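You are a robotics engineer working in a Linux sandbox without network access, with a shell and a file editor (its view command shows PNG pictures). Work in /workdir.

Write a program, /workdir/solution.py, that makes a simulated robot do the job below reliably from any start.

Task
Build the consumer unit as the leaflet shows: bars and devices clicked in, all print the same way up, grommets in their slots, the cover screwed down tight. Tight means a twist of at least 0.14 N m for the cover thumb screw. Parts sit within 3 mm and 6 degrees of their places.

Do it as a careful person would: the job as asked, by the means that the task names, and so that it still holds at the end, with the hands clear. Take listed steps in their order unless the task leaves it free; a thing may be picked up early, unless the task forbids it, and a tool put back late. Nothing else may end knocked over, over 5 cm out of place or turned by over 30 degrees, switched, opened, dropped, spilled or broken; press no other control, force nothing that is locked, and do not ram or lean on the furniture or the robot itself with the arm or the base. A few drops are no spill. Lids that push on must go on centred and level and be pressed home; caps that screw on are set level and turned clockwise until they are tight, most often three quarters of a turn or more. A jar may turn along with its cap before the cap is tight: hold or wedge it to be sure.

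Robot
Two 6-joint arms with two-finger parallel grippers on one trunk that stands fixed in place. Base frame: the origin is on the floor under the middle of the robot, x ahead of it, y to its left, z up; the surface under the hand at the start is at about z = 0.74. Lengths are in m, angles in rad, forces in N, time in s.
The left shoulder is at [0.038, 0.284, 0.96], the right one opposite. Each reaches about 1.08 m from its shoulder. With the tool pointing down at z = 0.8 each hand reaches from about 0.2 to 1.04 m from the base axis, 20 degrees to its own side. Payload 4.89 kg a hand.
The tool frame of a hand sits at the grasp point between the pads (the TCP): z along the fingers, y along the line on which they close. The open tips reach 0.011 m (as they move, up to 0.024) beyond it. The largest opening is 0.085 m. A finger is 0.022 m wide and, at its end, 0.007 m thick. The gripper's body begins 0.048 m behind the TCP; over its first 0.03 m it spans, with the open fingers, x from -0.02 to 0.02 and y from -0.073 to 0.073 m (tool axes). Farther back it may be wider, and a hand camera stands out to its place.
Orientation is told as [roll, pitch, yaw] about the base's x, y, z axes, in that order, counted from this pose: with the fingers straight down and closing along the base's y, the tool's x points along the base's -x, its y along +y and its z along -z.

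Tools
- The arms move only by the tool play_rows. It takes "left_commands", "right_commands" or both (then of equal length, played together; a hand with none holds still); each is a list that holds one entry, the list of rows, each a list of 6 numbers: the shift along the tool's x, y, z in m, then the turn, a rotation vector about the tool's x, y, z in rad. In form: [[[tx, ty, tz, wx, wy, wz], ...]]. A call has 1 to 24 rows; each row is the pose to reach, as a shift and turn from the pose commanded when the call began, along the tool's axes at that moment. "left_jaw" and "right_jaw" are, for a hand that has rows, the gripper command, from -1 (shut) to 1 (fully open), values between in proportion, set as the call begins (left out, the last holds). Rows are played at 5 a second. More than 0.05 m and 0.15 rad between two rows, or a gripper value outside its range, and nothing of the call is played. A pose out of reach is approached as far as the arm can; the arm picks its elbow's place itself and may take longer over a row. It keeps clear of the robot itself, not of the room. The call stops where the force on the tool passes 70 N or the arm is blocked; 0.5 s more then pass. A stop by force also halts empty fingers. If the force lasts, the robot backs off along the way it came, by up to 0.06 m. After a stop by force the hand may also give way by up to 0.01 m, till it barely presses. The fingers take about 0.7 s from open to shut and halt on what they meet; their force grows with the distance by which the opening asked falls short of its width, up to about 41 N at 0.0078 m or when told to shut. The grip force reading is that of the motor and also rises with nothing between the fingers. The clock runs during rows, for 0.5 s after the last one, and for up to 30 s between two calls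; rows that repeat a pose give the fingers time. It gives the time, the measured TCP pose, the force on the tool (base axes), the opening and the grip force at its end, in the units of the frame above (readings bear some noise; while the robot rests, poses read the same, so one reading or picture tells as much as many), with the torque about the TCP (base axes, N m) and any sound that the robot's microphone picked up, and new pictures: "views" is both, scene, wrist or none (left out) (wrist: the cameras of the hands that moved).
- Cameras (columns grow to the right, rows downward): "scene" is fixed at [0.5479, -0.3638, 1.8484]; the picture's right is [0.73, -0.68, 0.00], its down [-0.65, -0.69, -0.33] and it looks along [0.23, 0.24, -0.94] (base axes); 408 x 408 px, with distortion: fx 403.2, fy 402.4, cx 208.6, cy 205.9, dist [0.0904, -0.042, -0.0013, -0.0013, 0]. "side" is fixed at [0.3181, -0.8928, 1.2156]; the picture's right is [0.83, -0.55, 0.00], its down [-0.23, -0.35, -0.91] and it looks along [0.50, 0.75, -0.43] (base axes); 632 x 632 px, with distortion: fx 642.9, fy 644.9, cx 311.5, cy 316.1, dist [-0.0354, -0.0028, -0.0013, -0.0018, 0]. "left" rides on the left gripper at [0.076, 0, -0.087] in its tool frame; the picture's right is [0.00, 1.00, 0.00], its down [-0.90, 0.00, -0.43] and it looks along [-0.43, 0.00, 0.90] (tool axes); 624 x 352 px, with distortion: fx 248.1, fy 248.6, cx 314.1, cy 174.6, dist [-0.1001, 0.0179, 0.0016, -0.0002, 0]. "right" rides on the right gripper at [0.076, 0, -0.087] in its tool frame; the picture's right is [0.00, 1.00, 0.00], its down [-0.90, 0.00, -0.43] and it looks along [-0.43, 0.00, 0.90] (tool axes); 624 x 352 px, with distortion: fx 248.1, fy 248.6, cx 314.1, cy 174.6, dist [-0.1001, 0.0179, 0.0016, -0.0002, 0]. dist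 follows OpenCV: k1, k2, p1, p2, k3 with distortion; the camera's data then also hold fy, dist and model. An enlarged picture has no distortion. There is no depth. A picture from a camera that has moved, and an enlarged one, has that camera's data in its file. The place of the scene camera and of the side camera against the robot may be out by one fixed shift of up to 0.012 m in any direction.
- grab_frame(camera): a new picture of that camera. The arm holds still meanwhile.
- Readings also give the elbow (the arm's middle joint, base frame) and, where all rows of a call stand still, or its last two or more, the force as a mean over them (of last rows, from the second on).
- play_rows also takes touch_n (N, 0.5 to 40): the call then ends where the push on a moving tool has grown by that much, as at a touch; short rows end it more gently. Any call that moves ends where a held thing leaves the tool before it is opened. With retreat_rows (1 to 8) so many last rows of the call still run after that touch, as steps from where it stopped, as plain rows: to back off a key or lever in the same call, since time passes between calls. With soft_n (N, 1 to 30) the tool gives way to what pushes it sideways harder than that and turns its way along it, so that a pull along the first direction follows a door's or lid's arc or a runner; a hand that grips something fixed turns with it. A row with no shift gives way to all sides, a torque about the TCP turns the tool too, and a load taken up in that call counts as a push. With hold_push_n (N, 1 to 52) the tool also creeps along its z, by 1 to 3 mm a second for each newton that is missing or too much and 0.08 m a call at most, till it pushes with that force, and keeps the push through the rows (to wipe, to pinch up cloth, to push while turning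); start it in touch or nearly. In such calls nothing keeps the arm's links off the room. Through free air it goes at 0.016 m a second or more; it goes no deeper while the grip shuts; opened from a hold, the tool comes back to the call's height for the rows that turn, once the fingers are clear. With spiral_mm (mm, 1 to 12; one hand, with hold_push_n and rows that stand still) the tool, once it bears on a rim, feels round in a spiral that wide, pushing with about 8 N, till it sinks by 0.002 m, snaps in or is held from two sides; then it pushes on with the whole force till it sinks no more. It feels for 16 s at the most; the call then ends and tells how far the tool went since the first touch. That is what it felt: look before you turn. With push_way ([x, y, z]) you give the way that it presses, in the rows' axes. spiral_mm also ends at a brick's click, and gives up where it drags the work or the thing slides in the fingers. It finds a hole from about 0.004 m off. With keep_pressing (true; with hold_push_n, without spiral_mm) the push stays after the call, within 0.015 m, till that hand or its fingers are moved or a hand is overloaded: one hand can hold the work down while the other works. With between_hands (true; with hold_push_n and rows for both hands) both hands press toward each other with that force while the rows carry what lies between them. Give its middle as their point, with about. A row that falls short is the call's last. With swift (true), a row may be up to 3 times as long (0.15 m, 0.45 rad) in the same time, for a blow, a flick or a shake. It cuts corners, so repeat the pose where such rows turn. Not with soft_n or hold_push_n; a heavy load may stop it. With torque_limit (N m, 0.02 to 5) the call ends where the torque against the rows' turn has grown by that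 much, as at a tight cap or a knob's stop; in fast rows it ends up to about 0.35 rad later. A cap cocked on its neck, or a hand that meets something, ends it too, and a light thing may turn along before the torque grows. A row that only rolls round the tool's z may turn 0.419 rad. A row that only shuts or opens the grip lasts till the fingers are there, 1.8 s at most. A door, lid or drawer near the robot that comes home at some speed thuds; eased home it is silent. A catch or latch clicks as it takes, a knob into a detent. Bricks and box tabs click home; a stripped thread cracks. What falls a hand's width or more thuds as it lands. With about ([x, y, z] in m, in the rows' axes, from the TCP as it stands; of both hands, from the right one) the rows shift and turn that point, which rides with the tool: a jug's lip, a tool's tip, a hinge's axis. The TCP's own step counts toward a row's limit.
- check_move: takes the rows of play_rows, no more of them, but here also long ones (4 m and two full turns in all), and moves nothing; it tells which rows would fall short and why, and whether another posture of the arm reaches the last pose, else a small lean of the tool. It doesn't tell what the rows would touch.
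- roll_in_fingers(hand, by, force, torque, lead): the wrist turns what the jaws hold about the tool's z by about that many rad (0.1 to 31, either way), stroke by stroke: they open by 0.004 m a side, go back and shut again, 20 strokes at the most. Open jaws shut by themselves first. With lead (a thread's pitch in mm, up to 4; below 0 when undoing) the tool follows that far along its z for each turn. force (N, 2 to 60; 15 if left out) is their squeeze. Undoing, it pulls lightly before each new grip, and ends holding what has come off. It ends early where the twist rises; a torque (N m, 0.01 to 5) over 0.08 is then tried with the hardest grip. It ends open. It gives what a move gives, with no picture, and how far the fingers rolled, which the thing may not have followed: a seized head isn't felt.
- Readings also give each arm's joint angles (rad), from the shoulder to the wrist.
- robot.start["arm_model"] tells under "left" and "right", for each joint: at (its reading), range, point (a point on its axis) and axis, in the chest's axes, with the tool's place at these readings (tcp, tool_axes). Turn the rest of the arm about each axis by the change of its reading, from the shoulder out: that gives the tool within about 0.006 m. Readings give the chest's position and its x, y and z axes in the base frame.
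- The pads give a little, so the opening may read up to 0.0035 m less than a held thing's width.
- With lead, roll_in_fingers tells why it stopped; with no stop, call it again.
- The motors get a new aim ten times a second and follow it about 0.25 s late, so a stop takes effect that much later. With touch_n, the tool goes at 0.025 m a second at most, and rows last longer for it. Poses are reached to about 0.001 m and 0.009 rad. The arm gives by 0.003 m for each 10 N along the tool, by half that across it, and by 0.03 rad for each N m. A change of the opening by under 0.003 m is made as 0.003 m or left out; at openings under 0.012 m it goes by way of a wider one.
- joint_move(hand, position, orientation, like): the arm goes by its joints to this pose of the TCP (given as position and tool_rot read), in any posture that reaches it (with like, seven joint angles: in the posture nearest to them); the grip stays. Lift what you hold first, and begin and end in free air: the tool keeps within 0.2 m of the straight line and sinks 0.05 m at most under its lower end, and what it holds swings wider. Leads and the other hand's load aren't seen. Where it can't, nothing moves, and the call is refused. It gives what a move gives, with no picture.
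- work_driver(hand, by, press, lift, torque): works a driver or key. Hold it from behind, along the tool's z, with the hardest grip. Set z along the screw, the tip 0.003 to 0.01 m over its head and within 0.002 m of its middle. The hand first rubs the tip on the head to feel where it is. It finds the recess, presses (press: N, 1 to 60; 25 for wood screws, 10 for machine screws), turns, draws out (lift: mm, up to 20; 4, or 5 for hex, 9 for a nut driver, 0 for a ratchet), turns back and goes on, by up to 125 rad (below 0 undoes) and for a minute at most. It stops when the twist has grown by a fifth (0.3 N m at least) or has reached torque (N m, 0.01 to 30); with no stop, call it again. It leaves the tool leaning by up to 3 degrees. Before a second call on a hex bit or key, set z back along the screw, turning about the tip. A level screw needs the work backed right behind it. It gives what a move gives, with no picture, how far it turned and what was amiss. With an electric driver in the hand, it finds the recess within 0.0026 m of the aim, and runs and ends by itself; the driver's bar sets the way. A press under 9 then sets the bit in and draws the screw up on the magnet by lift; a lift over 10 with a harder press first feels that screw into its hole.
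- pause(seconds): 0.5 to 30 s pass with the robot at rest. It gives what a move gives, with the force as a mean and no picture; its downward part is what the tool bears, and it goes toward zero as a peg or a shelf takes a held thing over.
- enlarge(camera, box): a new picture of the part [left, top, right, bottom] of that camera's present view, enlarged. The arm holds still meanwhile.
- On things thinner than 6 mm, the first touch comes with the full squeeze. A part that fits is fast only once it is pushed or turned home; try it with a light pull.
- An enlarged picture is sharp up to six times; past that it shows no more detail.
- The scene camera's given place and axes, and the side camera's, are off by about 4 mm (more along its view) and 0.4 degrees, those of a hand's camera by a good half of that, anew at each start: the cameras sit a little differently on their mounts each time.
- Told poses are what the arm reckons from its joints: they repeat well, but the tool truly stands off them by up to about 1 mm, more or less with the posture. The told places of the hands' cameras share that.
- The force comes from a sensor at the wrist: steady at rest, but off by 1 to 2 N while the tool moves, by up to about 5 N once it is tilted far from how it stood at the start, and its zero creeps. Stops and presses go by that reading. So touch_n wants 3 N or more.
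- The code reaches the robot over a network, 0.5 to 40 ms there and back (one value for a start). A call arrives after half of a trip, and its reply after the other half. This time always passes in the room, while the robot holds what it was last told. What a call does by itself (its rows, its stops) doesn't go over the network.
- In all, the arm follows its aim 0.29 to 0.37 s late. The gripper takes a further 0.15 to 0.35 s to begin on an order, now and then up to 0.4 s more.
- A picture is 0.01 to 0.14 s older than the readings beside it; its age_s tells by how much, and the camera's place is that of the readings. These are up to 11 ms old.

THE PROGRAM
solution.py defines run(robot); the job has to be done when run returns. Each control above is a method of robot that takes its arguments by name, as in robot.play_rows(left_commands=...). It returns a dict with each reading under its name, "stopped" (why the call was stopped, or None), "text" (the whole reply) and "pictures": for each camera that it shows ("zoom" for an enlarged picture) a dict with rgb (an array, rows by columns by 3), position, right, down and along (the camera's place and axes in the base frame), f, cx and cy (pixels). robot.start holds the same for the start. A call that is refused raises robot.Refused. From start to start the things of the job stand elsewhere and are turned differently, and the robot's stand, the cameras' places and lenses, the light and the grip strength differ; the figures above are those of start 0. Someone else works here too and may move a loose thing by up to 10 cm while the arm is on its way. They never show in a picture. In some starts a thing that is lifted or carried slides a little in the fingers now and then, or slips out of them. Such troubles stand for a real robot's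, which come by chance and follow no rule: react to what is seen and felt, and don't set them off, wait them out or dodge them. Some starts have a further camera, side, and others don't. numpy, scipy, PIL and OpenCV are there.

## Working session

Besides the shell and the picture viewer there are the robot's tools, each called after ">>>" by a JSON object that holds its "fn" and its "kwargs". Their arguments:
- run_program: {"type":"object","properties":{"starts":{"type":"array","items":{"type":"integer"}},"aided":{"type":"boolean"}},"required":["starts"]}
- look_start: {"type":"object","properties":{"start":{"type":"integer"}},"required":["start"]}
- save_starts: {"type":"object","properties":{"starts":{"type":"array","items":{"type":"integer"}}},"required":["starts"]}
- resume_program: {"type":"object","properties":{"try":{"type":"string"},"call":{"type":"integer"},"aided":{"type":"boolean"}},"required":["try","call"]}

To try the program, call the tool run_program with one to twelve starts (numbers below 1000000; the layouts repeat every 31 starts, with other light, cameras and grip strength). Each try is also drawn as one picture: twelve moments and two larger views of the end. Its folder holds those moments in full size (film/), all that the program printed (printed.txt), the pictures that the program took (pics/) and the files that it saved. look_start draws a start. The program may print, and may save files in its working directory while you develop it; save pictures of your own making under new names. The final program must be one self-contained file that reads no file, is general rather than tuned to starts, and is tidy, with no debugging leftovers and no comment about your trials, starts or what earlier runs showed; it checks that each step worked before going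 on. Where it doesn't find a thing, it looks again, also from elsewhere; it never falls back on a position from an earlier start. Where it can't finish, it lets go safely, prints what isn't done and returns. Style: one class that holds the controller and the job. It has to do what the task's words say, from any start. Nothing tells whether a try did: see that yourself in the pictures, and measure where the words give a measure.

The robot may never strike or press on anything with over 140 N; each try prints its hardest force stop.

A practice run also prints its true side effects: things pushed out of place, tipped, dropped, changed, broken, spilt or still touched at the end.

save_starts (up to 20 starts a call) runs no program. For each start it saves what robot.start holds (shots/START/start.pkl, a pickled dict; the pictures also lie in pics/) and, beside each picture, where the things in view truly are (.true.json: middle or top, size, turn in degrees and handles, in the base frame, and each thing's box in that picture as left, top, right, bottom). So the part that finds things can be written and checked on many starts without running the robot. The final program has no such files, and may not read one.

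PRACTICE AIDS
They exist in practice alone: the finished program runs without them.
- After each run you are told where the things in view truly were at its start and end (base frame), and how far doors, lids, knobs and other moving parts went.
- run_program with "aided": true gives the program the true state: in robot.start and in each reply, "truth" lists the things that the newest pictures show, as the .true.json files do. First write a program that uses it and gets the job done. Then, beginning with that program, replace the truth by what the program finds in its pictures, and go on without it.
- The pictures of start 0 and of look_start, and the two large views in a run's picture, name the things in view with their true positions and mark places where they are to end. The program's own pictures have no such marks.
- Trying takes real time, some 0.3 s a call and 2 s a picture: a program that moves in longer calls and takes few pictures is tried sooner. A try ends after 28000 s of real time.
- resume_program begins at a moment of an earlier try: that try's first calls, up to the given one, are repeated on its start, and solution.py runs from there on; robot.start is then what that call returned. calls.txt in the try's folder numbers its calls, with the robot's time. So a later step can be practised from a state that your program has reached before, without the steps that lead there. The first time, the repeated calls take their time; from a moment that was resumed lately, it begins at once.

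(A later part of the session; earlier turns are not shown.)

```bash
cd /workdir && cat src/d_vision.py src/e_finding.py
```

```text
# ---------------------------------------------------------------- pictures

def project(view, points):
    """Pixels and depths of base-frame points."""
    local = carried(inverse(view.pose), points)
    return local[:, :2] / np.maximum(local[:, 2:], 1e-3) * view.focal + view.centre, local[:, 2]


def in_frame(view, pixels, depth, margin):
    size = np.array(view.image.shape[1::-1])
    return (depth > 0.03) & (pixels >= margin).all(axis=1) & (pixels <= size - 1 - margin).all(axis=1)


def sample(image, pixels):
    pixels = np.asarray(pixels, np.float32)
    return cv2.remap(image, pixels[..., 0], pixels[..., 1], cv2.INTER_LINEAR, borderMode=cv2.BORDER_REPLICATE)


def hidden(points, eye, things):
    """Which points one of the things (model, pose) hides from the eye."""
    out = np.zeros(len(points), bool)
    rays = unit(eye - points)
    for model, frame in things:
        offset = carried(frame, model.centre) - points
        along = np.maximum((offset * rays).sum(axis=1), 0)
        near = np.flatnonzero(~out & (np.linalg.norm(offset - along[:, None] * rays, axis=1) < model.radius))
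        if len(near):
            normals = model.planes[..., :3].reshape(-1, 3).T
            size = (len(near),) + model.planes.shape[:2]
            height = (carried(inverse(frame), points[near]) @ normals).reshape(size) + model.planes[..., 3]
            slope = (rays[near] @ frame[:3, :3] @ normals).reshape(size)
            slope[np.abs(slope) < 1e-9] = 1e-9
            cut = -(height + 0.08 * MM) / slope
            enter = np.where(slope < 0, cut, 0).max(axis=2).clip(0)
            leave = np.where(slope > 0, cut, np.inf).min(axis=2)
            out[near] = (leave > enter).any(axis=1)
    return out


def visible_edges(view, model, frame, things):
    """The model's edge samples that this view shows."""
    edges = model.edges
    points, eye = carried(frame, edges[:, :3]), view.pose[:3, 3]
    rays = unit(eye - points) @ frame[:3, :3]
    first, second = (rays * edges[:, 6:9]).sum(axis=1), (rays * edges[:, 9:12]).sum(axis=1)
    keep = in_frame(view, *project(view, points), 4) & (np.maximum(first, second) > 0)
    keep &= ((edges[:, 12] == 0) | (first * second < 0)) & (np.abs((rays * edges[:, 3:6]).sum(axis=1)) < 0.95)
    others = [thing for thing in things if thing[0] is not model or not np.array_equal(thing[1], frame)]
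    keep[keep] = ~hidden(points[keep], eye, [(model, frame)] + view.blinds + others)
    return edges[keep]


def edge_lines(view, frame, edges):
    """Places, pixels, pixel normals and pixels per metre of edge samples."""
    points = carried(frame, edges[:, :3])
    pixels, depth = project(view, points)
    along = unit(project(view, points + 0.2 * MM * edges[:, 3:6] @ frame[:3, :3].T)[0] - pixels)
    return points, pixels, along[:, ::-1] * [1, -1], view.focal / depth


def edge_contrast(view, pixels, normals, offsets):
    """How clear an edge lies across each normal at these pixel offsets: 1 is about the least that counts."""
    along = normals[:, ::-1] * [-1, 1]
    offsets = np.r_[offsets[0] - 1, offsets, offsets[-1] + 1]
    line = pixels[:, None] + offsets[None, :, None] * normals[:, None]
    strips = [sample(view.image, line + k * along[:, None]) for k in (-2, 0, 2)]
    mean = sum(strips) / 3
    across = np.linalg.norm(mean[:, 2:] - mean[:, :-2], axis=2)
    lengthwise = np.linalg.norm(strips[2] - strips[0], axis=2)[:, 1:-1] / 2
    return across, np.maximum(across - lengthwise, 0) / (5 + 0.09 * mean[:, 1:-1].mean(axis=2))


def match_edges(view, pixels, normals, reach):
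    """Offset in pixels to the nearest clear edge along each normal, and a weight for it."""
    span = int(np.ceil(reach)) + 1
    offsets = np.arange(-span, span + 1.0)
    across, contrast = edge_contrast(view, pixels, normals, offsets)
    before, here, after = across[:, :-2], across[:, 1:-1], across[:, 2:]
    worth = np.where((here >= before) & (here > after), np.tanh(contrast[:, 1:-1] / 2.5), 0)
    best = (worth * np.exp(-0.5 * (offsets[1:-1] / (0.6 * reach)) ** 2)).argmax(axis=1)
    pick = np.arange(len(best)), best
    bend = np.minimum(before[pick] - 2 * here[pick] + after[pick], -1e-6)
    fine = np.clip(0.5 * (before[pick] - after[pick]) / bend, -0.5, 0.5)
    return offsets[1:-1][best] + fine, np.clip(3 * worth[pick] - 0.5, 0, 1)


def edge_equations(view, frame, edges, reach):
    """Weighted linear equations for a base-frame shift of each edge sample (reach in metres)."""
    points, pixels, normals, scale = edge_lines(view, frame, edges)
    reach = max(1.5, reach * np.median(scale))
    offset, weight = match_edges(view, pixels, normals, reach)
    slopes = np.stack([((project(view, points + 1e-4 * axis)[0] - pixels) * normals).sum(axis=1) / 1e-4
                       for axis in np.eye(3)], axis=1)
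    weight = np.sqrt(weight / (1 + (offset / (0.4 * reach)) ** 2)) / (0.6 + 0.3 * reach)
    return points, slopes * weight[:, None], offset * weight


def twist_columns(frame, points, slopes):
    """Slopes against a shift and turn of the frame, in its own axes."""
    return np.hstack([slopes @ frame[:3, :3], np.cross(points - frame[:3, 3], slopes) @ frame[:3, :3]])


def fit(members, frame, views, things, freedom, reaches=(4, 3, 2, 1.2, 0.7, 0.5)):
    """Fit the pose of a rigid group (model, pose in the group) to the edges in the views.

    freedom is (axes, spreads): how far the group may shift along and turn about these axes.
    """
    axes, spreads = freedom
    centre = members[0][0].centre
    pivot = pose(carried(frame, centre), axes)
    held, step = inverse(pivot) @ frame, np.zeros(6)
    for reach in reaches:
        placed = [(model, frame @ offset) for model, offset in members]
        seen = [(view, offset, visible_edges(view, model, frame @ offset, things + placed))
                for view in views for model, offset in members]
        for _ in range(2):
            rows, values = [np.diag(1 / spreads)], [-step / spreads]
            for view, offset, edges in seen:
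                if len(edges) >= 6:
                    points, slopes, offsets = edge_equations(view, frame @ offset, edges, reach * MM)
                    rows.append(twist_columns(pose(carried(frame, centre), axes), points, slopes) / 3)
                    values.append(offsets / 3)
            step += np.linalg.lstsq(np.vstack(rows), np.concatenate(values), rcond=None)[0]
            frame = pivot @ pose_of(step) @ held
    return frame


def calibrate(parts, views, mounts, reaches):
    """Fit how the cameras sit on the hands together with the places of the parts on the table."""
    first_view, first_part = 6 * len(HANDS), 6 * len(HANDS) + 3 * len(views)
    spreads = np.r_[np.tile([3 * MM] * 3 + [0.005] * 3, len(HANDS)), np.full(3 * len(views), 0.3 * MM),
                    np.tile([0.01, 0.01, 0.2], len(parts))]
    state = np.r_[np.concatenate([step_of(mounts[hand]) for hand in HANDS]), np.zeros(len(spreads) - first_view)]
    for reach in reaches:
        normal, right = np.diag(spreads ** -2), -state / spreads ** 2
        things = outlines(parts)
        for (v, view), (p, part) in product(enumerate(views), enumerate(parts)):
            edges = visible_edges(view, part.kind.model, part.frame, things)
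            if len(edges) >= 6:
                points, slopes, offsets = edge_equations(view, part.frame, edges, reach * MM)
                rows = np.hstack([-twist_columns(view.pose, points, slopes), -slopes,
                                  twist_columns(pose(part.frame[:3, 3]), points, slopes)[:, [0, 1, 5]]]) / 2
                columns = np.r_[6 * HANDS.index(view.hand) + np.arange(6), first_view + 3 * v + np.arange(3),
                                first_part + 3 * p + np.arange(3)]
                normal[np.ix_(columns, columns)] += rows.T @ rows
                right[columns] += rows.T @ offsets / 2
        change = np.linalg.solve(normal, right)
        state[:first_part] += change[:first_part]
        mounts.update({hand: pose_of(step) for hand, step in zip(HANDS, state[:first_view].reshape(-1, 6))})
        for view, slip in zip(views, state[first_view:first_part].reshape(-1, 3)):
            view.pose = shifted(view.told @ mounts[view.hand], slip)
        for part, (x, y, yaw) in zip(parts, change[first_part:].reshape(-1, 3)):
            part.frame = pose(part.frame[:3, 3] + [x, y, 0], turn("z", np.degrees(yaw)) @ part.frame[:3, :3])


def outlines(parts):
    return [(part.kind.model, part.frame) for part in parts]


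def edge_support(model, frame, views, things):
    """For each visible sample of the model's outline, how well an edge of the picture bears it out."""
    hits = [np.zeros(0)]
    for view in views:
        edges = visible_edges(view, model, frame, things)
        rays = carried(inverse(frame), view.pose[:3, 3]) - edges[:, :3]
        edges = edges[(rays * edges[:, 6:9]).sum(axis=1) * (rays * edges[:, 9:12]).sum(axis=1) < 0]
        if len(edges) >= 6:
            _, pixels, normals, scale = edge_lines(view, frame, edges)
            offset, weight = match_edges(view, pixels, normals, 3.0)
            hits.append(weight * np.exp(-0.5 * (offset / np.maximum(1.2, 0.7 * MM * scale)) ** 2))
    return np.concatenate(hits)
# ---------------------------------------------------------------- finding things

LABELS = ("wood", "light", "shade", "white", "grey", "dark", "red", "yellow", "blue", "green")
CHROMA = [("red", 0.62, 0.04), ("yellow", 0.17, 0.55), ("yellow", 0.0, 0.3), ("blue", -0.18, -0.4), ("green", -0.33, 0.42)]
LIKENESS = {tone: np.array([likes.get(label, -1.0) for label in LABELS], np.float32) for tone, likes in {
    "wood": {"wood": 1, "light": 1, "shade": 0},
    "light": {"light": 1, "wood": -0.2, "yellow": 0.5},
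    "white": {"white": 1, "grey": 0.5, "dark": -0.5, "shade": -0.5},
    "grey": {"white": 0.2, "grey": 1, "dark": 0.3, "shade": -0.5},
    "dark": {"grey": 0.3, "dark": 1, "shade": 0},
    "knurled": {"dark": 1, "grey": 0.8, "white": 0, "shade": 0.2},
    "neutral": {"white": 1, "grey": 1, "dark": 1, "shade": 0},
    "pale": {"white": 1, "grey": 1, "dark": 0.3, "shade": -0.3},
    "brass": {"yellow": 1, "light": 0.5, "shade": 0.5, "wood": 0, "red": 0.3, "dark": 0.3, "grey": 0, "white": 0},
    "yellow": {"yellow": 1, "white": 0, "light": -0.3, "dark": -0.5, "shade": -0.5},
    **{tone: {tone: 1, "dark": -0.5, "shade": -0.5, "white": -0.5} for tone in ("red", "blue", "green")}}.items()}
CELL, CORNER, CELLS = 0.003, np.array([0.42, -0.84]), (300, 560)
ON_TABLE = (np.eye(3), np.array([0.01, 0.01, 1e-5, 1e-4, 1e-4, 0.2]))
ANY_WAY = (np.eye(3), np.array([0.006, 0.006, 0.006, 0.15, 0.15, 0.15]))


def colour_labels(image, usual_wood):
    """The colour of each pixel as an index into LABELS, judged against the table's wood; and the wood's brightness."""
    red, green, blue = np.moveaxis(image, 2, 0)
    chroma = np.dstack([red - green, green - blue]) / (image.max(axis=2, keepdims=True) + 8)
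    value, wood_chroma = image.mean(axis=2), np.array([0.22, 0.21])
    woody = (np.linalg.norm(chroma - wood_chroma, axis=2) < 0.09) & (value > 60)
    if woody.mean() > 0.15:
        wood_chroma, usual_wood = np.median(chroma[woody], axis=0), np.median(value[woody])
    names, *centres = zip(("wood", *wood_chroma), ("grey", *0.15 * wood_chroma), *CHROMA)
    nearest = np.argmin([((chroma - centre) ** 2).sum(axis=2) for centre in zip(*centres)], axis=0)
    wood, neutral = (nearest == 0).astype(np.float32), nearest == 1
    light = value * cv2.blur(wood, (81, 81)) > 1.12 * cv2.blur(value * wood, (81, 81))
    value /= usual_wood
    labels = np.array([LABELS.index(name) for name in names], np.uint8)[nearest]
    for name, where in (("light", (wood > 0) & light), ("shade", (wood > 0) & (value < 0.4)),
                        ("white", neutral & (value > 1.5)), ("dark", neutral & (value < 0.72) | (value < 0.12))):
        labels[where] = LABELS.index(name)
    return labels, usual_wood


def free_pixels(view, things):
    """1 where neither the hand nor one of the things shows."""
    mask = np.ones(view.labels.shape, np.uint8)
    for model, frame in view.blinds + things:
        for s in model.body:
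            pixels, depth = project(view, carried(frame, s.points))
            if (depth > 0.005).sum() > 2:
                cv2.fillConvexPoly(mask, cv2.convexHull(pixels[depth > 0.005].round().astype(np.int32)), 0)
    return cv2.erode(mask, np.ones((5, 5))).astype(np.float32)


def grid_warp(view, height):
    """The mapping from the cells of the table's grid, at this height, to the pixels of a view."""
    lens = np.array([[view.focal, 0, view.centre[0]], [0, view.focal, view.centre[1]], [0, 0, 1]])
    return lens @ inverse(view.pose)[:3] @ [[CELL, 0, CORNER[0]], [0, CELL, CORNER[1]], [0, 0, height], [0, 0, 1]]


def tone_map(views, masks, tone, height):
    """Over the grid of the table: how well the views agree that there is this tone at this height."""
    total = np.zeros(CELLS[::-1] + (2,), np.float32)
    for view, mask in zip(views, masks):
        warp = grid_warp(view, height)
        ahead = np.add.outer(warp[2, 1] * np.arange(CELLS[1]), warp[2, 0] * np.arange(CELLS[0]) + warp[2, 2]) > 0
        total += ahead[..., None] * cv2.warpPerspective(np.dstack([LIKENESS[tone][view.labels] * mask, mask]), warp,
                                                        CELLS, flags=cv2.INTER_LINEAR | cv2.WARP_INVERSE_MAP)
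    return (total[..., 0] - 0.2) / (total[..., 1] + 0.3)


def cell_steps(offsets):
    """Level offsets as steps of the index into the flattened grid."""
    return np.round(offsets[..., :2] / CELL).astype(int) @ [1, CELLS[0]]


def bench_map(views):
    """The cells that belong to the table top, judged from the wood along its front."""
    wood = tone_map(views, [free_pixels(view, []) for view in views], "wood", TABLE) > 0.3
    wood = cv2.morphologyEx(wood.astype(np.uint8), cv2.MORPH_OPEN, np.ones((7, 7)))
    front = np.argmax(wood.sum(axis=0) > 0.4 * wood.sum(axis=0).max())
    rows = np.flatnonzero(wood[:, front:front + 50].any(axis=1))
    bench = np.zeros_like(wood)
    bench[rows[0]:rows[-1] + 1, front:-30] = 1
    return bench


def template(model, rest):
    """Points on a resting part with their tones, the commonest tone, and points just outside its rim."""
    rng = np.random.default_rng(0)
    points, tones = carried(rest, model.faces.points), model.faces.tones
    upward, low = model.faces.normals @ rest[2, :3], points[:, 2] < TABLE + 0.09
    top = low & (upward > 0.3)
    top[top] = ~hidden(points[top] + 0.3 * MM * UP, 100 * UP, [(model, rest)])
    used = top | low & (np.abs(upward) < 0.3) & (points[:, 2] > TABLE + 0.02) & (rng.random(len(points)) < 0.3)
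    names, counts = np.unique(tones[used], return_counts=True)
    shares = np.sqrt(counts) / np.sqrt(counts).sum()
    chosen = np.concatenate([rng.choice(np.flatnonzero(used & (tones == name)), int(70 * share) + 1)
                             for name, share in zip(names, shares)])
    rim = rng.choice(points[top], 3000) + 6 * MM * unit(rng.normal(size=(3000, 3)) * [1, 1, 0])
    rim = rim[KDTree(points[top, :2]).query(rim[:, :2])[0] > 4.5 * MM]
    rim = rim[~hidden(rim * [1, 1, 0], 100 * UP, [(model, rest)])][:40]
    return points[chosen], tones[chosen], names[counts.argmax()], rim


def proposals(kind, views, things, bench):
    """Poses in which a part of this kind may rest on the table, with their scores, the likeliest first."""
    masks = [free_pixels(view, things) * cv2.warpPerspective(bench, grid_warp(view, TABLE), view.labels.shape[::-1])
             for view in views]
    layer = lru_cache(maxsize=None)(lambda tone, level: tone_map(views, masks, tone, TABLE + 5 * MM * level))
    model, found = kind.model, []
    stride, tried, yaw_step = (4, 6000, 5) if model.radius > 0.1 else (1, 2000, 10)
    for rest, doubt in [(rest, 0.0) for rest in kind.rests] + [(rest, 0.12) for rest in kind.odd_rests]:
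        rest = shifted(rest, -carried(rest, model.centre) * [1, 1, 0])
        points, tones, main, rim = template(model, rest)
        levels, rim_levels = (np.round((each[:, 2] - TABLE) / (5 * MM)) for each in (points, rim))

        def match(places, yaws):
            cells, turns = cell_steps(places - CORNER)[:, None], turn("z", yaws[:, None])
            top = sum(layer(tone, level).take(cells + cell_steps(turns @ point), mode="clip")
                      for point, tone, level in zip(points, tones, levels))
            beside = sum(layer(main, level).take(cells + cell_steps(turns @ point), mode="clip").clip(-0.5)
                         for point, level in zip(rim, rim_levels))
            return top / len(points) - 0.5 * beside / len(rim)

        span = int(1.6 * np.linalg.norm(points[:, :2], axis=1).mean() / CELL) | 1
        rough = np.mean([layer(main, level) for level in levels[tones == main]], axis=0)
        rough = cv2.blur(rough, (span, span)) - cv2.blur(rough, (4 * span + 1, 4 * span + 1))
        rough += 2 * (rough - cv2.dilate(rough, np.ones((span, span))))
        rough = np.where(bench > 0, rough, -9)[::stride, ::stride]
        likely = np.unravel_index(np.argsort(-rough, axis=None)[:tried], rough.shape)
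        places, yaws = CORNER + CELL * stride * np.stack(likely[::-1], axis=1), np.arange(0, 360, yaw_step)
        scores = match(places, yaws)
        for _ in range(2 * kind.count + (8 if model.radius < 0.02 and not doubt else 2)):
            where, which = np.unravel_index(scores.argmax(), scores.shape)
            scores[np.linalg.norm(places - places[where], axis=1) < 0.8 * model.radius] = -9
            near = places[where] + CELL * np.array(list(product(range(-2 * stride, 2 * stride + 1), repeat=2)))
            near_yaws = yaws[which] + yaw_step * np.linspace(-1, 1, 9)
            fine = match(near, near_yaws)
            where, which = np.unravel_index(fine.argmax(), fine.shape)
            found.append((fine.max() - doubt, doubt, pose((*near[where], 0), turn("z", near_yaws[which])) @ rest))
    return sorted(found, key=lambda entry: -entry[0])


def colour_support(model, frame, views, things):
    """How well the colours in the views agree with the model's visible faces, from -1 to 1."""
    faces, total, weight = model.faces, 0.0, 3.0
    points, normals = carried(frame, faces.points), faces.normals @ frame[:3, :3].T
    for view in views:
        eye = view.pose[:3, 3]
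        pixels, depth = project(view, points)
        facing = (unit(eye - points) * normals).sum(axis=1)
        seen = in_frame(view, pixels, depth, 1) & (facing > 0.2)
        seen[seen] = ~hidden(points[seen], eye, [(model, frame)] + view.blinds + things)
        labels = view.labels[tuple(pixels[seen].round().astype(int).T[::-1])]
        total += facing[seen] @ np.array([LIKENESS[tone][label] for tone, label in zip(faces.tones[seen], labels)])
        weight += facing[seen].sum()
    return total / weight


def belief(model, frame, views, things):
    """How well colours and edges bear a pose out: about 0.7 if it is right, under 0.45 if it is wrong."""
    hits = edge_support(model, frame, views, things)
    return 0.35 * colour_support(model, frame, views, things) + 0.65 * hits.sum() / (len(hits) + 10)


def showing(views, model, frame):
    """The views in which some of a model lies."""
    points = carried(frame, model.edges[::10, :3])
    return [view for view in views if in_frame(view, *project(view, points), 4).mean() > 0.2]


def overlap(model, frame, things):
    """The share of a model's surface that lies within other things."""
    points = carried(frame, model.faces.points[::4] - 1.5 * MM * model.faces.normals[::4])
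    return sum(inside(other.planes, carried(inverse(place), points)).any(axis=1).mean() for other, place in things
               if np.linalg.norm(carried(place, other.centre) - carried(frame, model.centre)) < other.radius + model.radius)


def settle(kind, frame, views, things, freedom=ON_TABLE, jumps=()):
    """Fit a pose, also from a jump aside and the other way round. Returns the best belief and its pose."""
    model, views = kind.model, showing(views, kind.model, frame)
    middle = pose(carried(frame, model.faces.points.mean(axis=0)))
    starts = [frame] + [shifted(frame, jump * MM * side * axis) for jump in jumps for side in (-1, 1)
                        for axis in frame[:3, :2].T]
    if model.radius < 0.04 and abs(frame[2, 2]) < 0.5:
        starts += [middle @ pose(rotation=turn("z", yaw)) @ inverse(middle) @ frame
                   for yaw in ((60, 120, 180, 240, 300) if model.radius < 0.02 else (180,))]
    ways = [fit([(model, np.eye(4))], start, views, things, freedom, (6, 4, 3, 2, 1.2)) for start in starts]
    scored = [(belief(model, way, views, things), way) for way in ways]
    scored += [(belief(model, way @ HALF_TURN, views, things) - 0.01, way @ HALF_TURN) for way in ways if kind.handed]
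    return max(scored, key=lambda entry: entry[0])


def find(name, count, views, things, bench):
    """The poses of up to count resting parts of one kind, apart from the known things."""
    kind, fitted, found = KINDS[name], [], []
    listed = proposals(kind, views, things, bench)
    for score, doubt, frame in listed[:6 * kind.count + 2]:
        if score > min(0.4, listed[0][0] - 0.3) and sum(score > 0.68 for score, _ in fitted) < 3 * count:
            score, frame = settle(kind, frame, views, things, jumps=[12] if name == "case" else [])
            fitted.append((score - doubt, frame))
    for score, frame in sorted(fitted, key=lambda entry: -entry[0]):
        others = things + [(kind.model, place) for place in found]
        if score > (0.3 if kind.model.radius > 0.1 else 0.48) and len(found) < count and overlap(kind.model, frame, others) < 0.03:
            found.append(frame)
    if 0 < len(found) < count:
        found += find(name, count - len(found), views, things + [(kind.model, place) for place in found], bench)
    return found
```

```bash
cd /workdir && cat src/f_planning.py dev/debug.py dev/build.py dev/vis.py
```

```text
# ---------------------------------------------------------------- planning

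MARGINS = ((1, 1.2), (2, 2), (4, 3), (6, 5))
CROWDING = np.array([np.inf, 3.0, 0.7, 0.0])
LIFT = 0.095
EXTRA_MOVE = 4.0
HUB = np.array([0.7, 0.0])
PAD = np.array(list(product(range(-10, 11, 2), [0], range(-29, 0, 2)))) * MM
HAND_CORNERS = np.array([(91, 0, -81), (102, 0, -104), (-56, 0, -85)]) * MM
JOINT_BALL = 0.066 * unit(np.array([(x, y, z) for x, y, z in product(range(-2, 3), range(-2, 3), (-2, -1, 0)) if x or y or z]))


def terrain(things):
    """The height of the things over the table in cells of a millimetre, once for each of the margins."""
    heights, maps = np.full(3 * np.array(CELLS[::-1]), TABLE, np.float32), []
    solids = [carried(frame, s.points) for model, frame in things for s in model.body]
    for points in sorted(solids, key=lambda points: points[:, 2].max()):
        cells = np.rint((points[:, :2] - CORNER) / MM).astype(np.int32)
        cv2.fillConvexPoly(heights, cv2.convexHull(cells), float(points[:, 2].max()))
    for wider, above in MARGINS:
        heights = cv2.dilate(heights, cv2.getStructuringElement(cv2.MORPH_ELLIPSE, (2 * wider + 1,) * 2))
        maps.append(heights + above * MM)
    return np.dstack(maps)


def under(grid, cell, points):
    """The values of a map of the table under these points."""
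    cells = np.rint((points[..., :2] - CORNER) / cell).astype(int).clip(0, np.array(grid.shape[1::-1]) - 1)
    return grid[cells[..., 1], cells[..., 0]]


def margins_kept(land, points):
    """For each set of points, how many of the margins it keeps from the terrain."""
    return (points[..., 2:] > under(land, MM, points)).all(axis=1).sum(axis=1)


def spread(frames, points):
    """The same points in each of a stack of frames."""
    return points @ frames[:, :3, :3].transpose(0, 2, 1) + frames[:, None, :3, 3]


def clearance(hand, joints, width, land):
    """How many margins the finger pads keep in each posture; the rest of the hand and the arm need one more."""
    tools, places = arm_chain(hand, joints)
    pads, rest = hand_skin(round(width / MM))
    bulk = np.hstack([spread(tools, rest), (places[:, :, None] + JOINT_BALL).reshape(len(joints), -1, 3)])
    return np.minimum(margins_kept(land, spread(tools, pads)), margins_kept(land, bulk) - 1).clip(0)


@lru_cache(maxsize=None)
def grip_table(name):
    """The grips that hold a kind of part: tool poses on it, widths, how weak each is and how unfit for seating."""
    model, rows = KINDS[name].model, []
    for tip, axes, width in KINDS[name].pinches:
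        tool = pose(tip - axes[:, 2] * tip_reach(width), axes)
        sides = [carried(pose(tip, axes), PAD + [0, side * (width / 2 - 0.7 * MM), 0]) for side in (-1, 1)]
        touch = inside(model.planes, sides[0]).any(axis=1) & inside(model.planes, sides[1]).any(axis=1)
        if touch.sum() >= 8 and not inside(model.planes, carried(tool, np.vstack(hand_skin(round(width / MM) + 4, 2)))).any():
            middle = carried(pose(tip, axes), PAD[touch].mean(axis=0))
            unfit = np.inf if name == "screw" and axes[2, 2] > -0.99 else (np.linalg.norm(middle[:2]) / 0.008) ** 2
            rows.append((tool, width, (30 / touch.sum()) ** 1.5, unfit))
    return Record(**dict(zip(("tools", "widths", "weakness", "unfit"), map(np.array, zip(*rows)))))


def posture_costs(hand, tools, widths, land, shunned):
    """The cost of each tool pose: infinite if it is out of reach, cannot be lifted or runs into the terrain."""
    joints, reached = arm_joints(hand, tools)
    reached &= arm_joints(hand, tools + (pose(LIFT * UP) - np.eye(4)))[1]
    wrist = WRIST_LINK * np.sin(joints @ [0, 1, 1, -1, 0, 0]) - TOOL_LENGTH * tools[:, 2, 2] - 0.069
    tips = tip_reach(widths) * tools[:, 2, 2] - 0.0122 * np.abs(tools[:, 2, 0])
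    reached &= tools[:, 2, 3] + np.min([wrist, tips, *HAND_CORNERS @ tools[:, 2, :3].T], axis=0) > TABLE
    lean = np.arccos(-tools[:, 2, 2].clip(-1, 1)) / np.radians(45)
    costs = np.where(reached, lean ** 2 * np.where(tools[:, 2, 0] < 0, 1.6, 1.0) + 0.3 / joints[:, 2].clip(0.1), np.inf)
    for tool in shunned:
        costs += 6 * ((tools[:, :3, :3] * tool[:3, :3]).sum(axis=(1, 2)) > 2.9) \
            * (np.linalg.norm(tools[:, :3, 3] - tool[:3, 3], axis=1) < 0.03)
    for width in np.unique(widths[reached]) if land is not None else ():
        chosen = reached & (widths == width)
        costs[chosen] += CROWDING[clearance(hand, joints[chosen], width, land)]
    return costs


def grip_costs(part, frames, land=None, wanted=True):
    """For each frame of the part, hand and grip: the cost, and which twin of the frame gives it."""
    grips, turned = grip_table(part.name), np.array(frames)[:, None] @ part.kind.twins
    upward = np.einsum("ftk,gkj->ftgj", turned[..., 2, :3], grips.tools[:, :3, 1:3])
    f, t, g = np.nonzero((np.abs(upward[..., 0]) < 0.25) & (upward[..., 1] < -0.2) & wanted)
    costs = np.full((len(HANDS),) + upward.shape[:3], np.inf)
    for index, hand in enumerate(HANDS):
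        costs[index, f, t, g] = posture_costs(hand, turned[f, t] @ grips.tools[g], grips.widths[g], land, part.shunned)
    return costs.min(axis=2).swapaxes(0, 1), costs.argmin(axis=2).swapaxes(0, 1)


def table_stops(kind, land, bench):
    """Poses on free spots of the table in which a part may be set down between two moves."""
    free = (land[::3, ::3, 0] < TABLE + 2 * MM) & (bench > 0)
    room = CELL * cv2.distanceTransform(free.astype(np.uint8), cv2.DIST_L2, 3)
    places = CORNER + CELL * np.dstack(np.meshgrid(*map(np.arange, CELLS)))
    near = np.min([np.linalg.norm(places - arm_base(hand)[:2], axis=2) for hand in HANDS], axis=0) < 0.89
    worth = np.minimum(room, kind.model.radius + 0.04) - 0.15 * np.linalg.norm(places - HUB, axis=2)
    worth[~near | (room < 0.02)] = -np.inf
    frames = []
    for _ in range(16):
        spot = places.reshape(-1, 2)[worth.argmax()]
        worth[np.linalg.norm(places - spot, axis=2) < 0.06] = -np.inf
        frames += [pose((*spot, 0), turn("z", yaw)) @ shifted(rest, -carried(rest, kind.model.centre) * [1, 1, 0])
                   for rest in kind.rests for yaw in range(0, 360, 20)]
    frames = np.array(frames)
    return frames[under(room, CELL, spread(frames, kind.model.faces.points[::5])).min(axis=1) > 8 * MM]


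def plan(part, goals, land, stops):
    """The first move of the cheapest way that brings a part to one of its goals (frame, cost), or None.

    A move keeps one grip. stops() gives the poses in which the part may be set down and taken anew.
    """
    grips = grip_table(part.name)
    (start,), (start_twins,) = grip_costs(part, [part.frame], land)
    start += grips.weakness

    def move(frame, costs, twins, rest, final):
        h, g = np.unravel_index((start + costs).argmin(), start.shape)
        return Record(part=part, hand=HANDS[h], grip=grips.tools[g], width=grips.widths[g], final=final, goal=frame,
                      start=part.frame @ part.kind.twins[start_twins[h, g]], twin=part.kind.twins[twins[h, g]],
                      cost=(start + costs).min() + rest)

    ends, end_twins = grip_costs(part, [frame for frame, _ in goals], land)
    ends = 1.5 * ends + grips.weakness + grips.unfit + np.array([cost for _, cost in goals])[:, None, None]
    best = min((move(frame, end, twins, 0, True) for (frame, _), end, twins in zip(goals, ends, end_twins)),
               key=lambda entry: entry.cost)
    end = ends.min(axis=0) + grips.weakness
    frames = stops() if start.min() + end.min() + EXTRA_MOVE < best.cost else ()
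    if len(frames):
        bounds = grip_costs(part, frames)[0]
        onward = (bounds + end).min(axis=(1, 2))
        end = np.minimum(end, (bounds + onward[:, None, None]).min(axis=0) + grips.weakness + 2 * EXTRA_MOVE)
        least = (bounds + start).min(axis=(1, 2)) + (bounds + end).min(axis=(1, 2)) + EXTRA_MOVE
        for index in np.argsort(least)[:400]:
            if least[index] >= best.cost - 0.5:
                break
            (costs,), (twins,) = grip_costs(part, frames[index:index + 1], land, np.minimum(start, end).min(axis=0) < best.cost - EXTRA_MOVE)
            best = min(best, move(frames[index], costs, twins, (costs + end).min() + EXTRA_MOVE, False),
                       key=lambda entry: entry.cost)
    return best if best.cost < np.inf else None


def viewpoint(hand, eye, target, present):
    """The tool pose, nearest to the present one, from which the camera looks at a target from about this place."""
    for pull in np.arange(0, 0.3, 0.03):
        place = eye - pull * unit((eye - arm_base(hand)) * [1, 1, 0])
        aimed = Rotation.align_vectors([target - place], [-UP])[0].as_matrix()
        axes = [aimed @ turn("z", roll) @ POINT_DOWN @ turn("y", 12) for roll in range(0, 360, 15)]
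        tools = np.array([pose(place - each @ CAMERA[:3, 3], each) for each in axes])
        joints, reached = arm_joints(hand, tools)
        if reached.any():
            break
    return tools[np.where(reached, np.abs(joints - arm_joints(hand, present)[0]).sum(axis=1), np.inf).argmin()]


def route(hand, start, end, width, load, land):
    """Tool poses, a row apart, that take the hand by its joints from one pose to another, clear of the terrain."""
    first, last = arm_joints(hand, start)[0], arm_joints(hand, end)[0]

    def postures(shares, arch):
        return first + np.outer(shares, last - first) - np.outer(arch * np.sin(np.pi * shares) ** 0.7, [0, 1, 0, 1, 0, 0])

    shares, ways, land = np.linspace(0, 0.9999, 80), [], land + 8 * MM
    for arch in (0, 0.06, 0.12, 0.2, 0.3, 0.45):
        joints = postures(shares, arch)
        tools = arm_chain(hand, joints)[0]
        kept = np.minimum(clearance(hand, joints, width, land), margins_kept(land, spread(tools, load)) - 1)
        ways.append((CROWDING[kept.clip(0)].clip(0, 100).sum() + arch, arch, tools))
        if kept.min() == 3:
            break
    _, arch, tools = min(ways, key=lambda way: way[0])
    effort = np.cumsum([0] + [max(np.divide(gap(a, b), (0.045, 0.135))) + 1e-6 for a, b in zip(tools, tools[1:])])
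    rows = np.interp(np.linspace(0, effort[-1], int(effort[-1]) + 2), effort, shares)
    return list(arm_chain(hand, postures(rows[1:-1], arch))[0]) + [end] if len(rows) > 2 else [end]


# ================================================================ DEV ONLY
import pickle, time, copy, traceback, builtins
_T0=time.time(); _LOG=open('log.txt','w'); _A=[None]; _LOOKS=[]; _N=[0,0]; _R=[{}]
def _log(*a):
    _LOG.write(f"{_N[0]:4d} {_R[0].get('time_s',0):6.1f} "+' '.join(str(x) for x in a)+'\n'); _LOG.flush()
def _mm(v): return '['+' '.join(f'{x:.1f}' for x in np.asarray(v)*1000)+']'
def _st(T): s=step_of(T); return _mm(s[:3])+'['+' '.join(f'{x:.1f}' for x in np.degrees(s[3:]))+']'
def _tilt(T): return int(round(np.degrees(np.arccos(np.clip(-T[2,2],-1,1)))*np.sign(T[2,0]+1e-9)))
def print(*a): _log('PRINT',*a); builtins.print(_N[0],str(a[0])[:110])
def _state(a): return dict(parts=[(p.name,p.frame,next((i for i,(n,s) in enumerate(SEATS) if s is p.seat),None)) for p in a.parts],mounts=dict(a.mounts),wood=dict(a.wood),surveys=a.surveys,
    held=a.held and (a.parts.index(a.held.part) if False else [i for i,p in enumerate(a.parts) if p is a.held.part][0],a.held.hand,a.held.grip,a.held.width),tools=dict(a.tools),widths=dict(a.widths),call=_N[0])
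class _Robot:
    def __init__(s,r): s._r=r; s.start=r.start; s.Refused=r.Refused
    def __getattr__(s,n):
        f=getattr(s._r,n)
        def g(**k):
            r=f(**k); _N[0]+=1
            if 'time_s' in r: _R[0]=r
            if r.get('heard') or (r.get('stopped') and 'as much as was asked' not in r['stopped']): _log('  !',n,r.get('heard') or '',(r.get('stopped') or '')[:200])
            return r
        return g
def _wrap(name):
    def deco(w):
        f=getattr(Assembler,name); setattr(Assembler,name,lambda s,*a,**k: w(f,s,*a,**k))
    return deco
@_wrap('look')
def _(f,s,hand,points=None):
    v=f(s,hand,points); v.n=len(_LOOKS); _LOOKS.append(dict(_state(s),hand=hand)); pickle.dump(_LOOKS[-1],_LF); _LF.flush(); return v
_LF=open('looks.pkl','wb'); _SF=open('states.pkl','wb')
@_wrap('survey')
def _(f,s):
    t=time.time(); f(s); _log('survey',round(time.time()-t),'s; missing',[n for n,K in KINDS.items() if len(s.named(n))<K.count],[_st(m) for m in s.mounts.values()],'case',[_st(c.frame) for c in s.named('case')])
    pickle.dump((s.bench,{h:{k:v for k,v in l.items() if k in('f','cx','cy')} for h,l in s.lenses.items()}),open('bench.pkl','wb'))
@_wrap('advance')
def _(f,s,name,seat):
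    pickle.dump(_state(s),_SF); _SF.flush(); _log('==',name,_mm(seat[:3,3]),'real',round(time.time()-_T0)); return f(s,name,seat)
@_wrap('grasp')
def _(f,s,m):
    end=getattr(m,'goal',m.start)@getattr(m,'twin',np.eye(4))@m.grip
    _log('move',m.part.name,m.hand,'w',round(m.width*1000),'tilt',_tilt(m.start@m.grip),'>',_tilt(end),'cost',round(getattr(m,'cost',0),1),'final' if getattr(m,'final',0) else '','from',_mm(m.start[:3,3]),'tip',_mm(carried(m.grip,[0,0,tip_reach(m.width)])))
    r=f(s,m); _log(' grasp',r,'width',s.widths[m.hand],'F',_R[0][m.hand+'_wrist_force'],'err',_st(inverse(m.start@m.grip)@s.tools[m.hand])); return r
@_wrap('confirm')
def _(f,s,p,views):
    old=p.frame; r=f(s,p,views)
    if len(views)==1 or not r:
        th=s.others(p); b=[round(belief(p.kind.model,F,views,th),2) for F in [p.frame]+[p.frame@HALF_TURN]*p.kind.handed]
        _log(' confirm',f'#{views[0].n}',p.name,r,*b,_st(inverse(old)@p.frame))
    return r
@_wrap('measure_held')
def _(f,s,v):
    old=s.held.grip; p=s.held.part; c=pose(p.kind.model.centre); f(s,v); th=s.others(p)
    _log(' held',f'#{v.n}',*[round(belief(p.kind.model,F,[v],th),2) for F in [p.frame]+[p.frame@HALF_TURN]*p.kind.handed],_st(inverse(c)@old@inverse(s.held.grip)@c))
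@_wrap('measure_holder')
def _(f,s,h,v):
    old=h.frame; F=f(s,h,v); hits=edge_support(h.kind.model,F,[v],s.others(h)); _log(' holder',f'#{v.n}',round(hits.mean(),2) if len(hits) else 0,len(hits),_st(inverse(old)@F)); return F
@_wrap('feel')
def _(f,s,hand,T,stride=0.005):
    n=_N[0]; r=f(s,hand,T,stride)
    if r>1.3*MM or _N[0]-n>1 or stride<0.004: _log(' feel calls',_N[0]-n,'off',_mm(s.tools[hand][:3,3]-T[:3,3]),'F',_R[0][hand+'_wrist_force'])
    return r
@_wrap('push_down')
def _(f,s,hand,F):
    a=s.tools[hand]; r=f(s,hand,F); _log(' push',F,_mm(s.tools[hand][:3,3]-a[:3,3]),'F',_R[0][hand+'_wrist_force'],'w',s.widths[hand]); return r
@_wrap('misfit')
def _(f,s,hand,p,seat):
    r=f(s,hand,p,seat); c=pose(p.kind.model.centre); _log(' misfit',_st(inverse(s.named('case')[0].frame@seat@c)@p.frame@c),'snapped',s.snapped); return r
def _restore(a,st,bench):
    a.parts=[Record(name=n,kind=KINDS[n],frame=F,seat=None if i is None else SEATS[i][1],shunned=[]) for n,F,i in st['parts']]
    a.mounts.update(st['mounts']); a.wood=st['wood']; a.surveys=st['surveys']; a.bench=bench
def run(robot):
    r=_Robot(robot); _R[0]=robot.start
    if _RESUME:
        import base64,zlib
        st,bench,lenses=pickle.loads(zlib.decompress(base64.b64decode(_RESUME)))
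        r.start=dict(robot.start,pictures={h:dict(l,rgb=np.zeros((352,624,3))) for h,l in lenses.items()}); _N[0]=st['call']
    a=Assembler(r)
    if _RESUME:
        _restore(a,st,bench); real=a.survey; first=[1]
        a.survey=lambda: first.pop() if first else real()
    try: _EXP(a) if _EXP else a.build()
    except SystemExit: pass
    except Exception: _log(traceback.format_exc()); builtins.print(traceback.format_exc()[-600:])
    builtins.print('seated',sum(p.seat is not None for p in a.parts),'real',round(time.time()-_T0))
_EXP=None
"""python3 dev/build.py [final | dev [RUN_DIR CALL [exp.py]]]"""
import glob,sys,pickle,base64,zlib
src='\n\n'.join(open(f).read() for f in sorted(glob.glob('/workdir/src/[a-z]_*.py')))
def records(path):
    out=[]
    with open(path,'rb') as f:
        while True:
            try: out.append(pickle.load(f))
            except EOFError: return out
if __name__=='__main__':
    if sys.argv[1:2]!=['final']:
        res=None
        if len(sys.argv)>3:
            st=[s for s in records(sys.argv[2]+'/states.pkl') if s['call']==int(sys.argv[3])][-1]
            res=base64.b64encode(zlib.compress(pickle.dumps((st,*pickle.load(open(sys.argv[2]+'/bench.pkl','rb')))))).decode()
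        src+=f'\n_RESUME={res!r}\n'+open('/workdir/dev/debug.py').read()+(open(sys.argv[4]).read() if len(sys.argv)>4 else '')
    open('/workdir/solution.py','w').write(src); compile(src,'solution.py','exec'); print(len(src.splitlines()),'lines')
"""dev helpers on top of the src modules"""
import glob,pickle,json,os,sys
from PIL import Image
_src=''.join(open(f).read()+'\n\n' for f in sorted(glob.glob('/workdir/src/[a-f]_*.py')))
open('/workdir/tmp/_core.py','w').write(_src)
exec(compile(_src,'/workdir/tmp/_core.py','exec'))
np.set_printoptions(precision=4,suppress=True,linewidth=200)
def mkview(p,hand='left',width=85,mount=np.eye(4)):
    R=Rotation.from_matrix(np.stack([p['right'],p['down'],p['along']],1)).as_matrix()
    told=pose(p['position'],R)
    im=cv2.GaussianBlur(p['rgb'].astype(np.float32),(0,0),0.7)
    return Record(rgb=p['rgb'],image=im,told=told,pose=told@mount,hand=hand,focal=p['f'],centre=np.array([p['cx'],p['cy']]),
        labels=colour_labels(im,110)[0],blinds=[(hand_outline(width),told@inverse(CAMERA))])
def loadpic(path):
    p=json.load(open(path[:-4]+'.json')); p['rgb']=np.array(Image.open(path).convert('RGB')); return p
def overlay(view,items,things=[],scale=2,gamma=0.75,color=(0,255,255)):
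    im=cv2.resize((255*(view.rgb/255.)**gamma).astype(np.uint8),None,fx=scale,fy=scale,interpolation=cv2.INTER_CUBIC)
    for k,(m,f) in enumerate(items):
        e=visible_edges(view,m,f,things+[t for j,t in enumerate(items) if j!=k])
        if len(e)==0: continue
        for u in (project(view,carried(f,e[:,:3]))[0]+0.5)*scale-0.5:
            cv2.circle(im,(int(round(u[0]*4)),int(round(u[1]*4))),3,color,-1,cv2.LINE_AA,2)
    return im
from mont import mont
```

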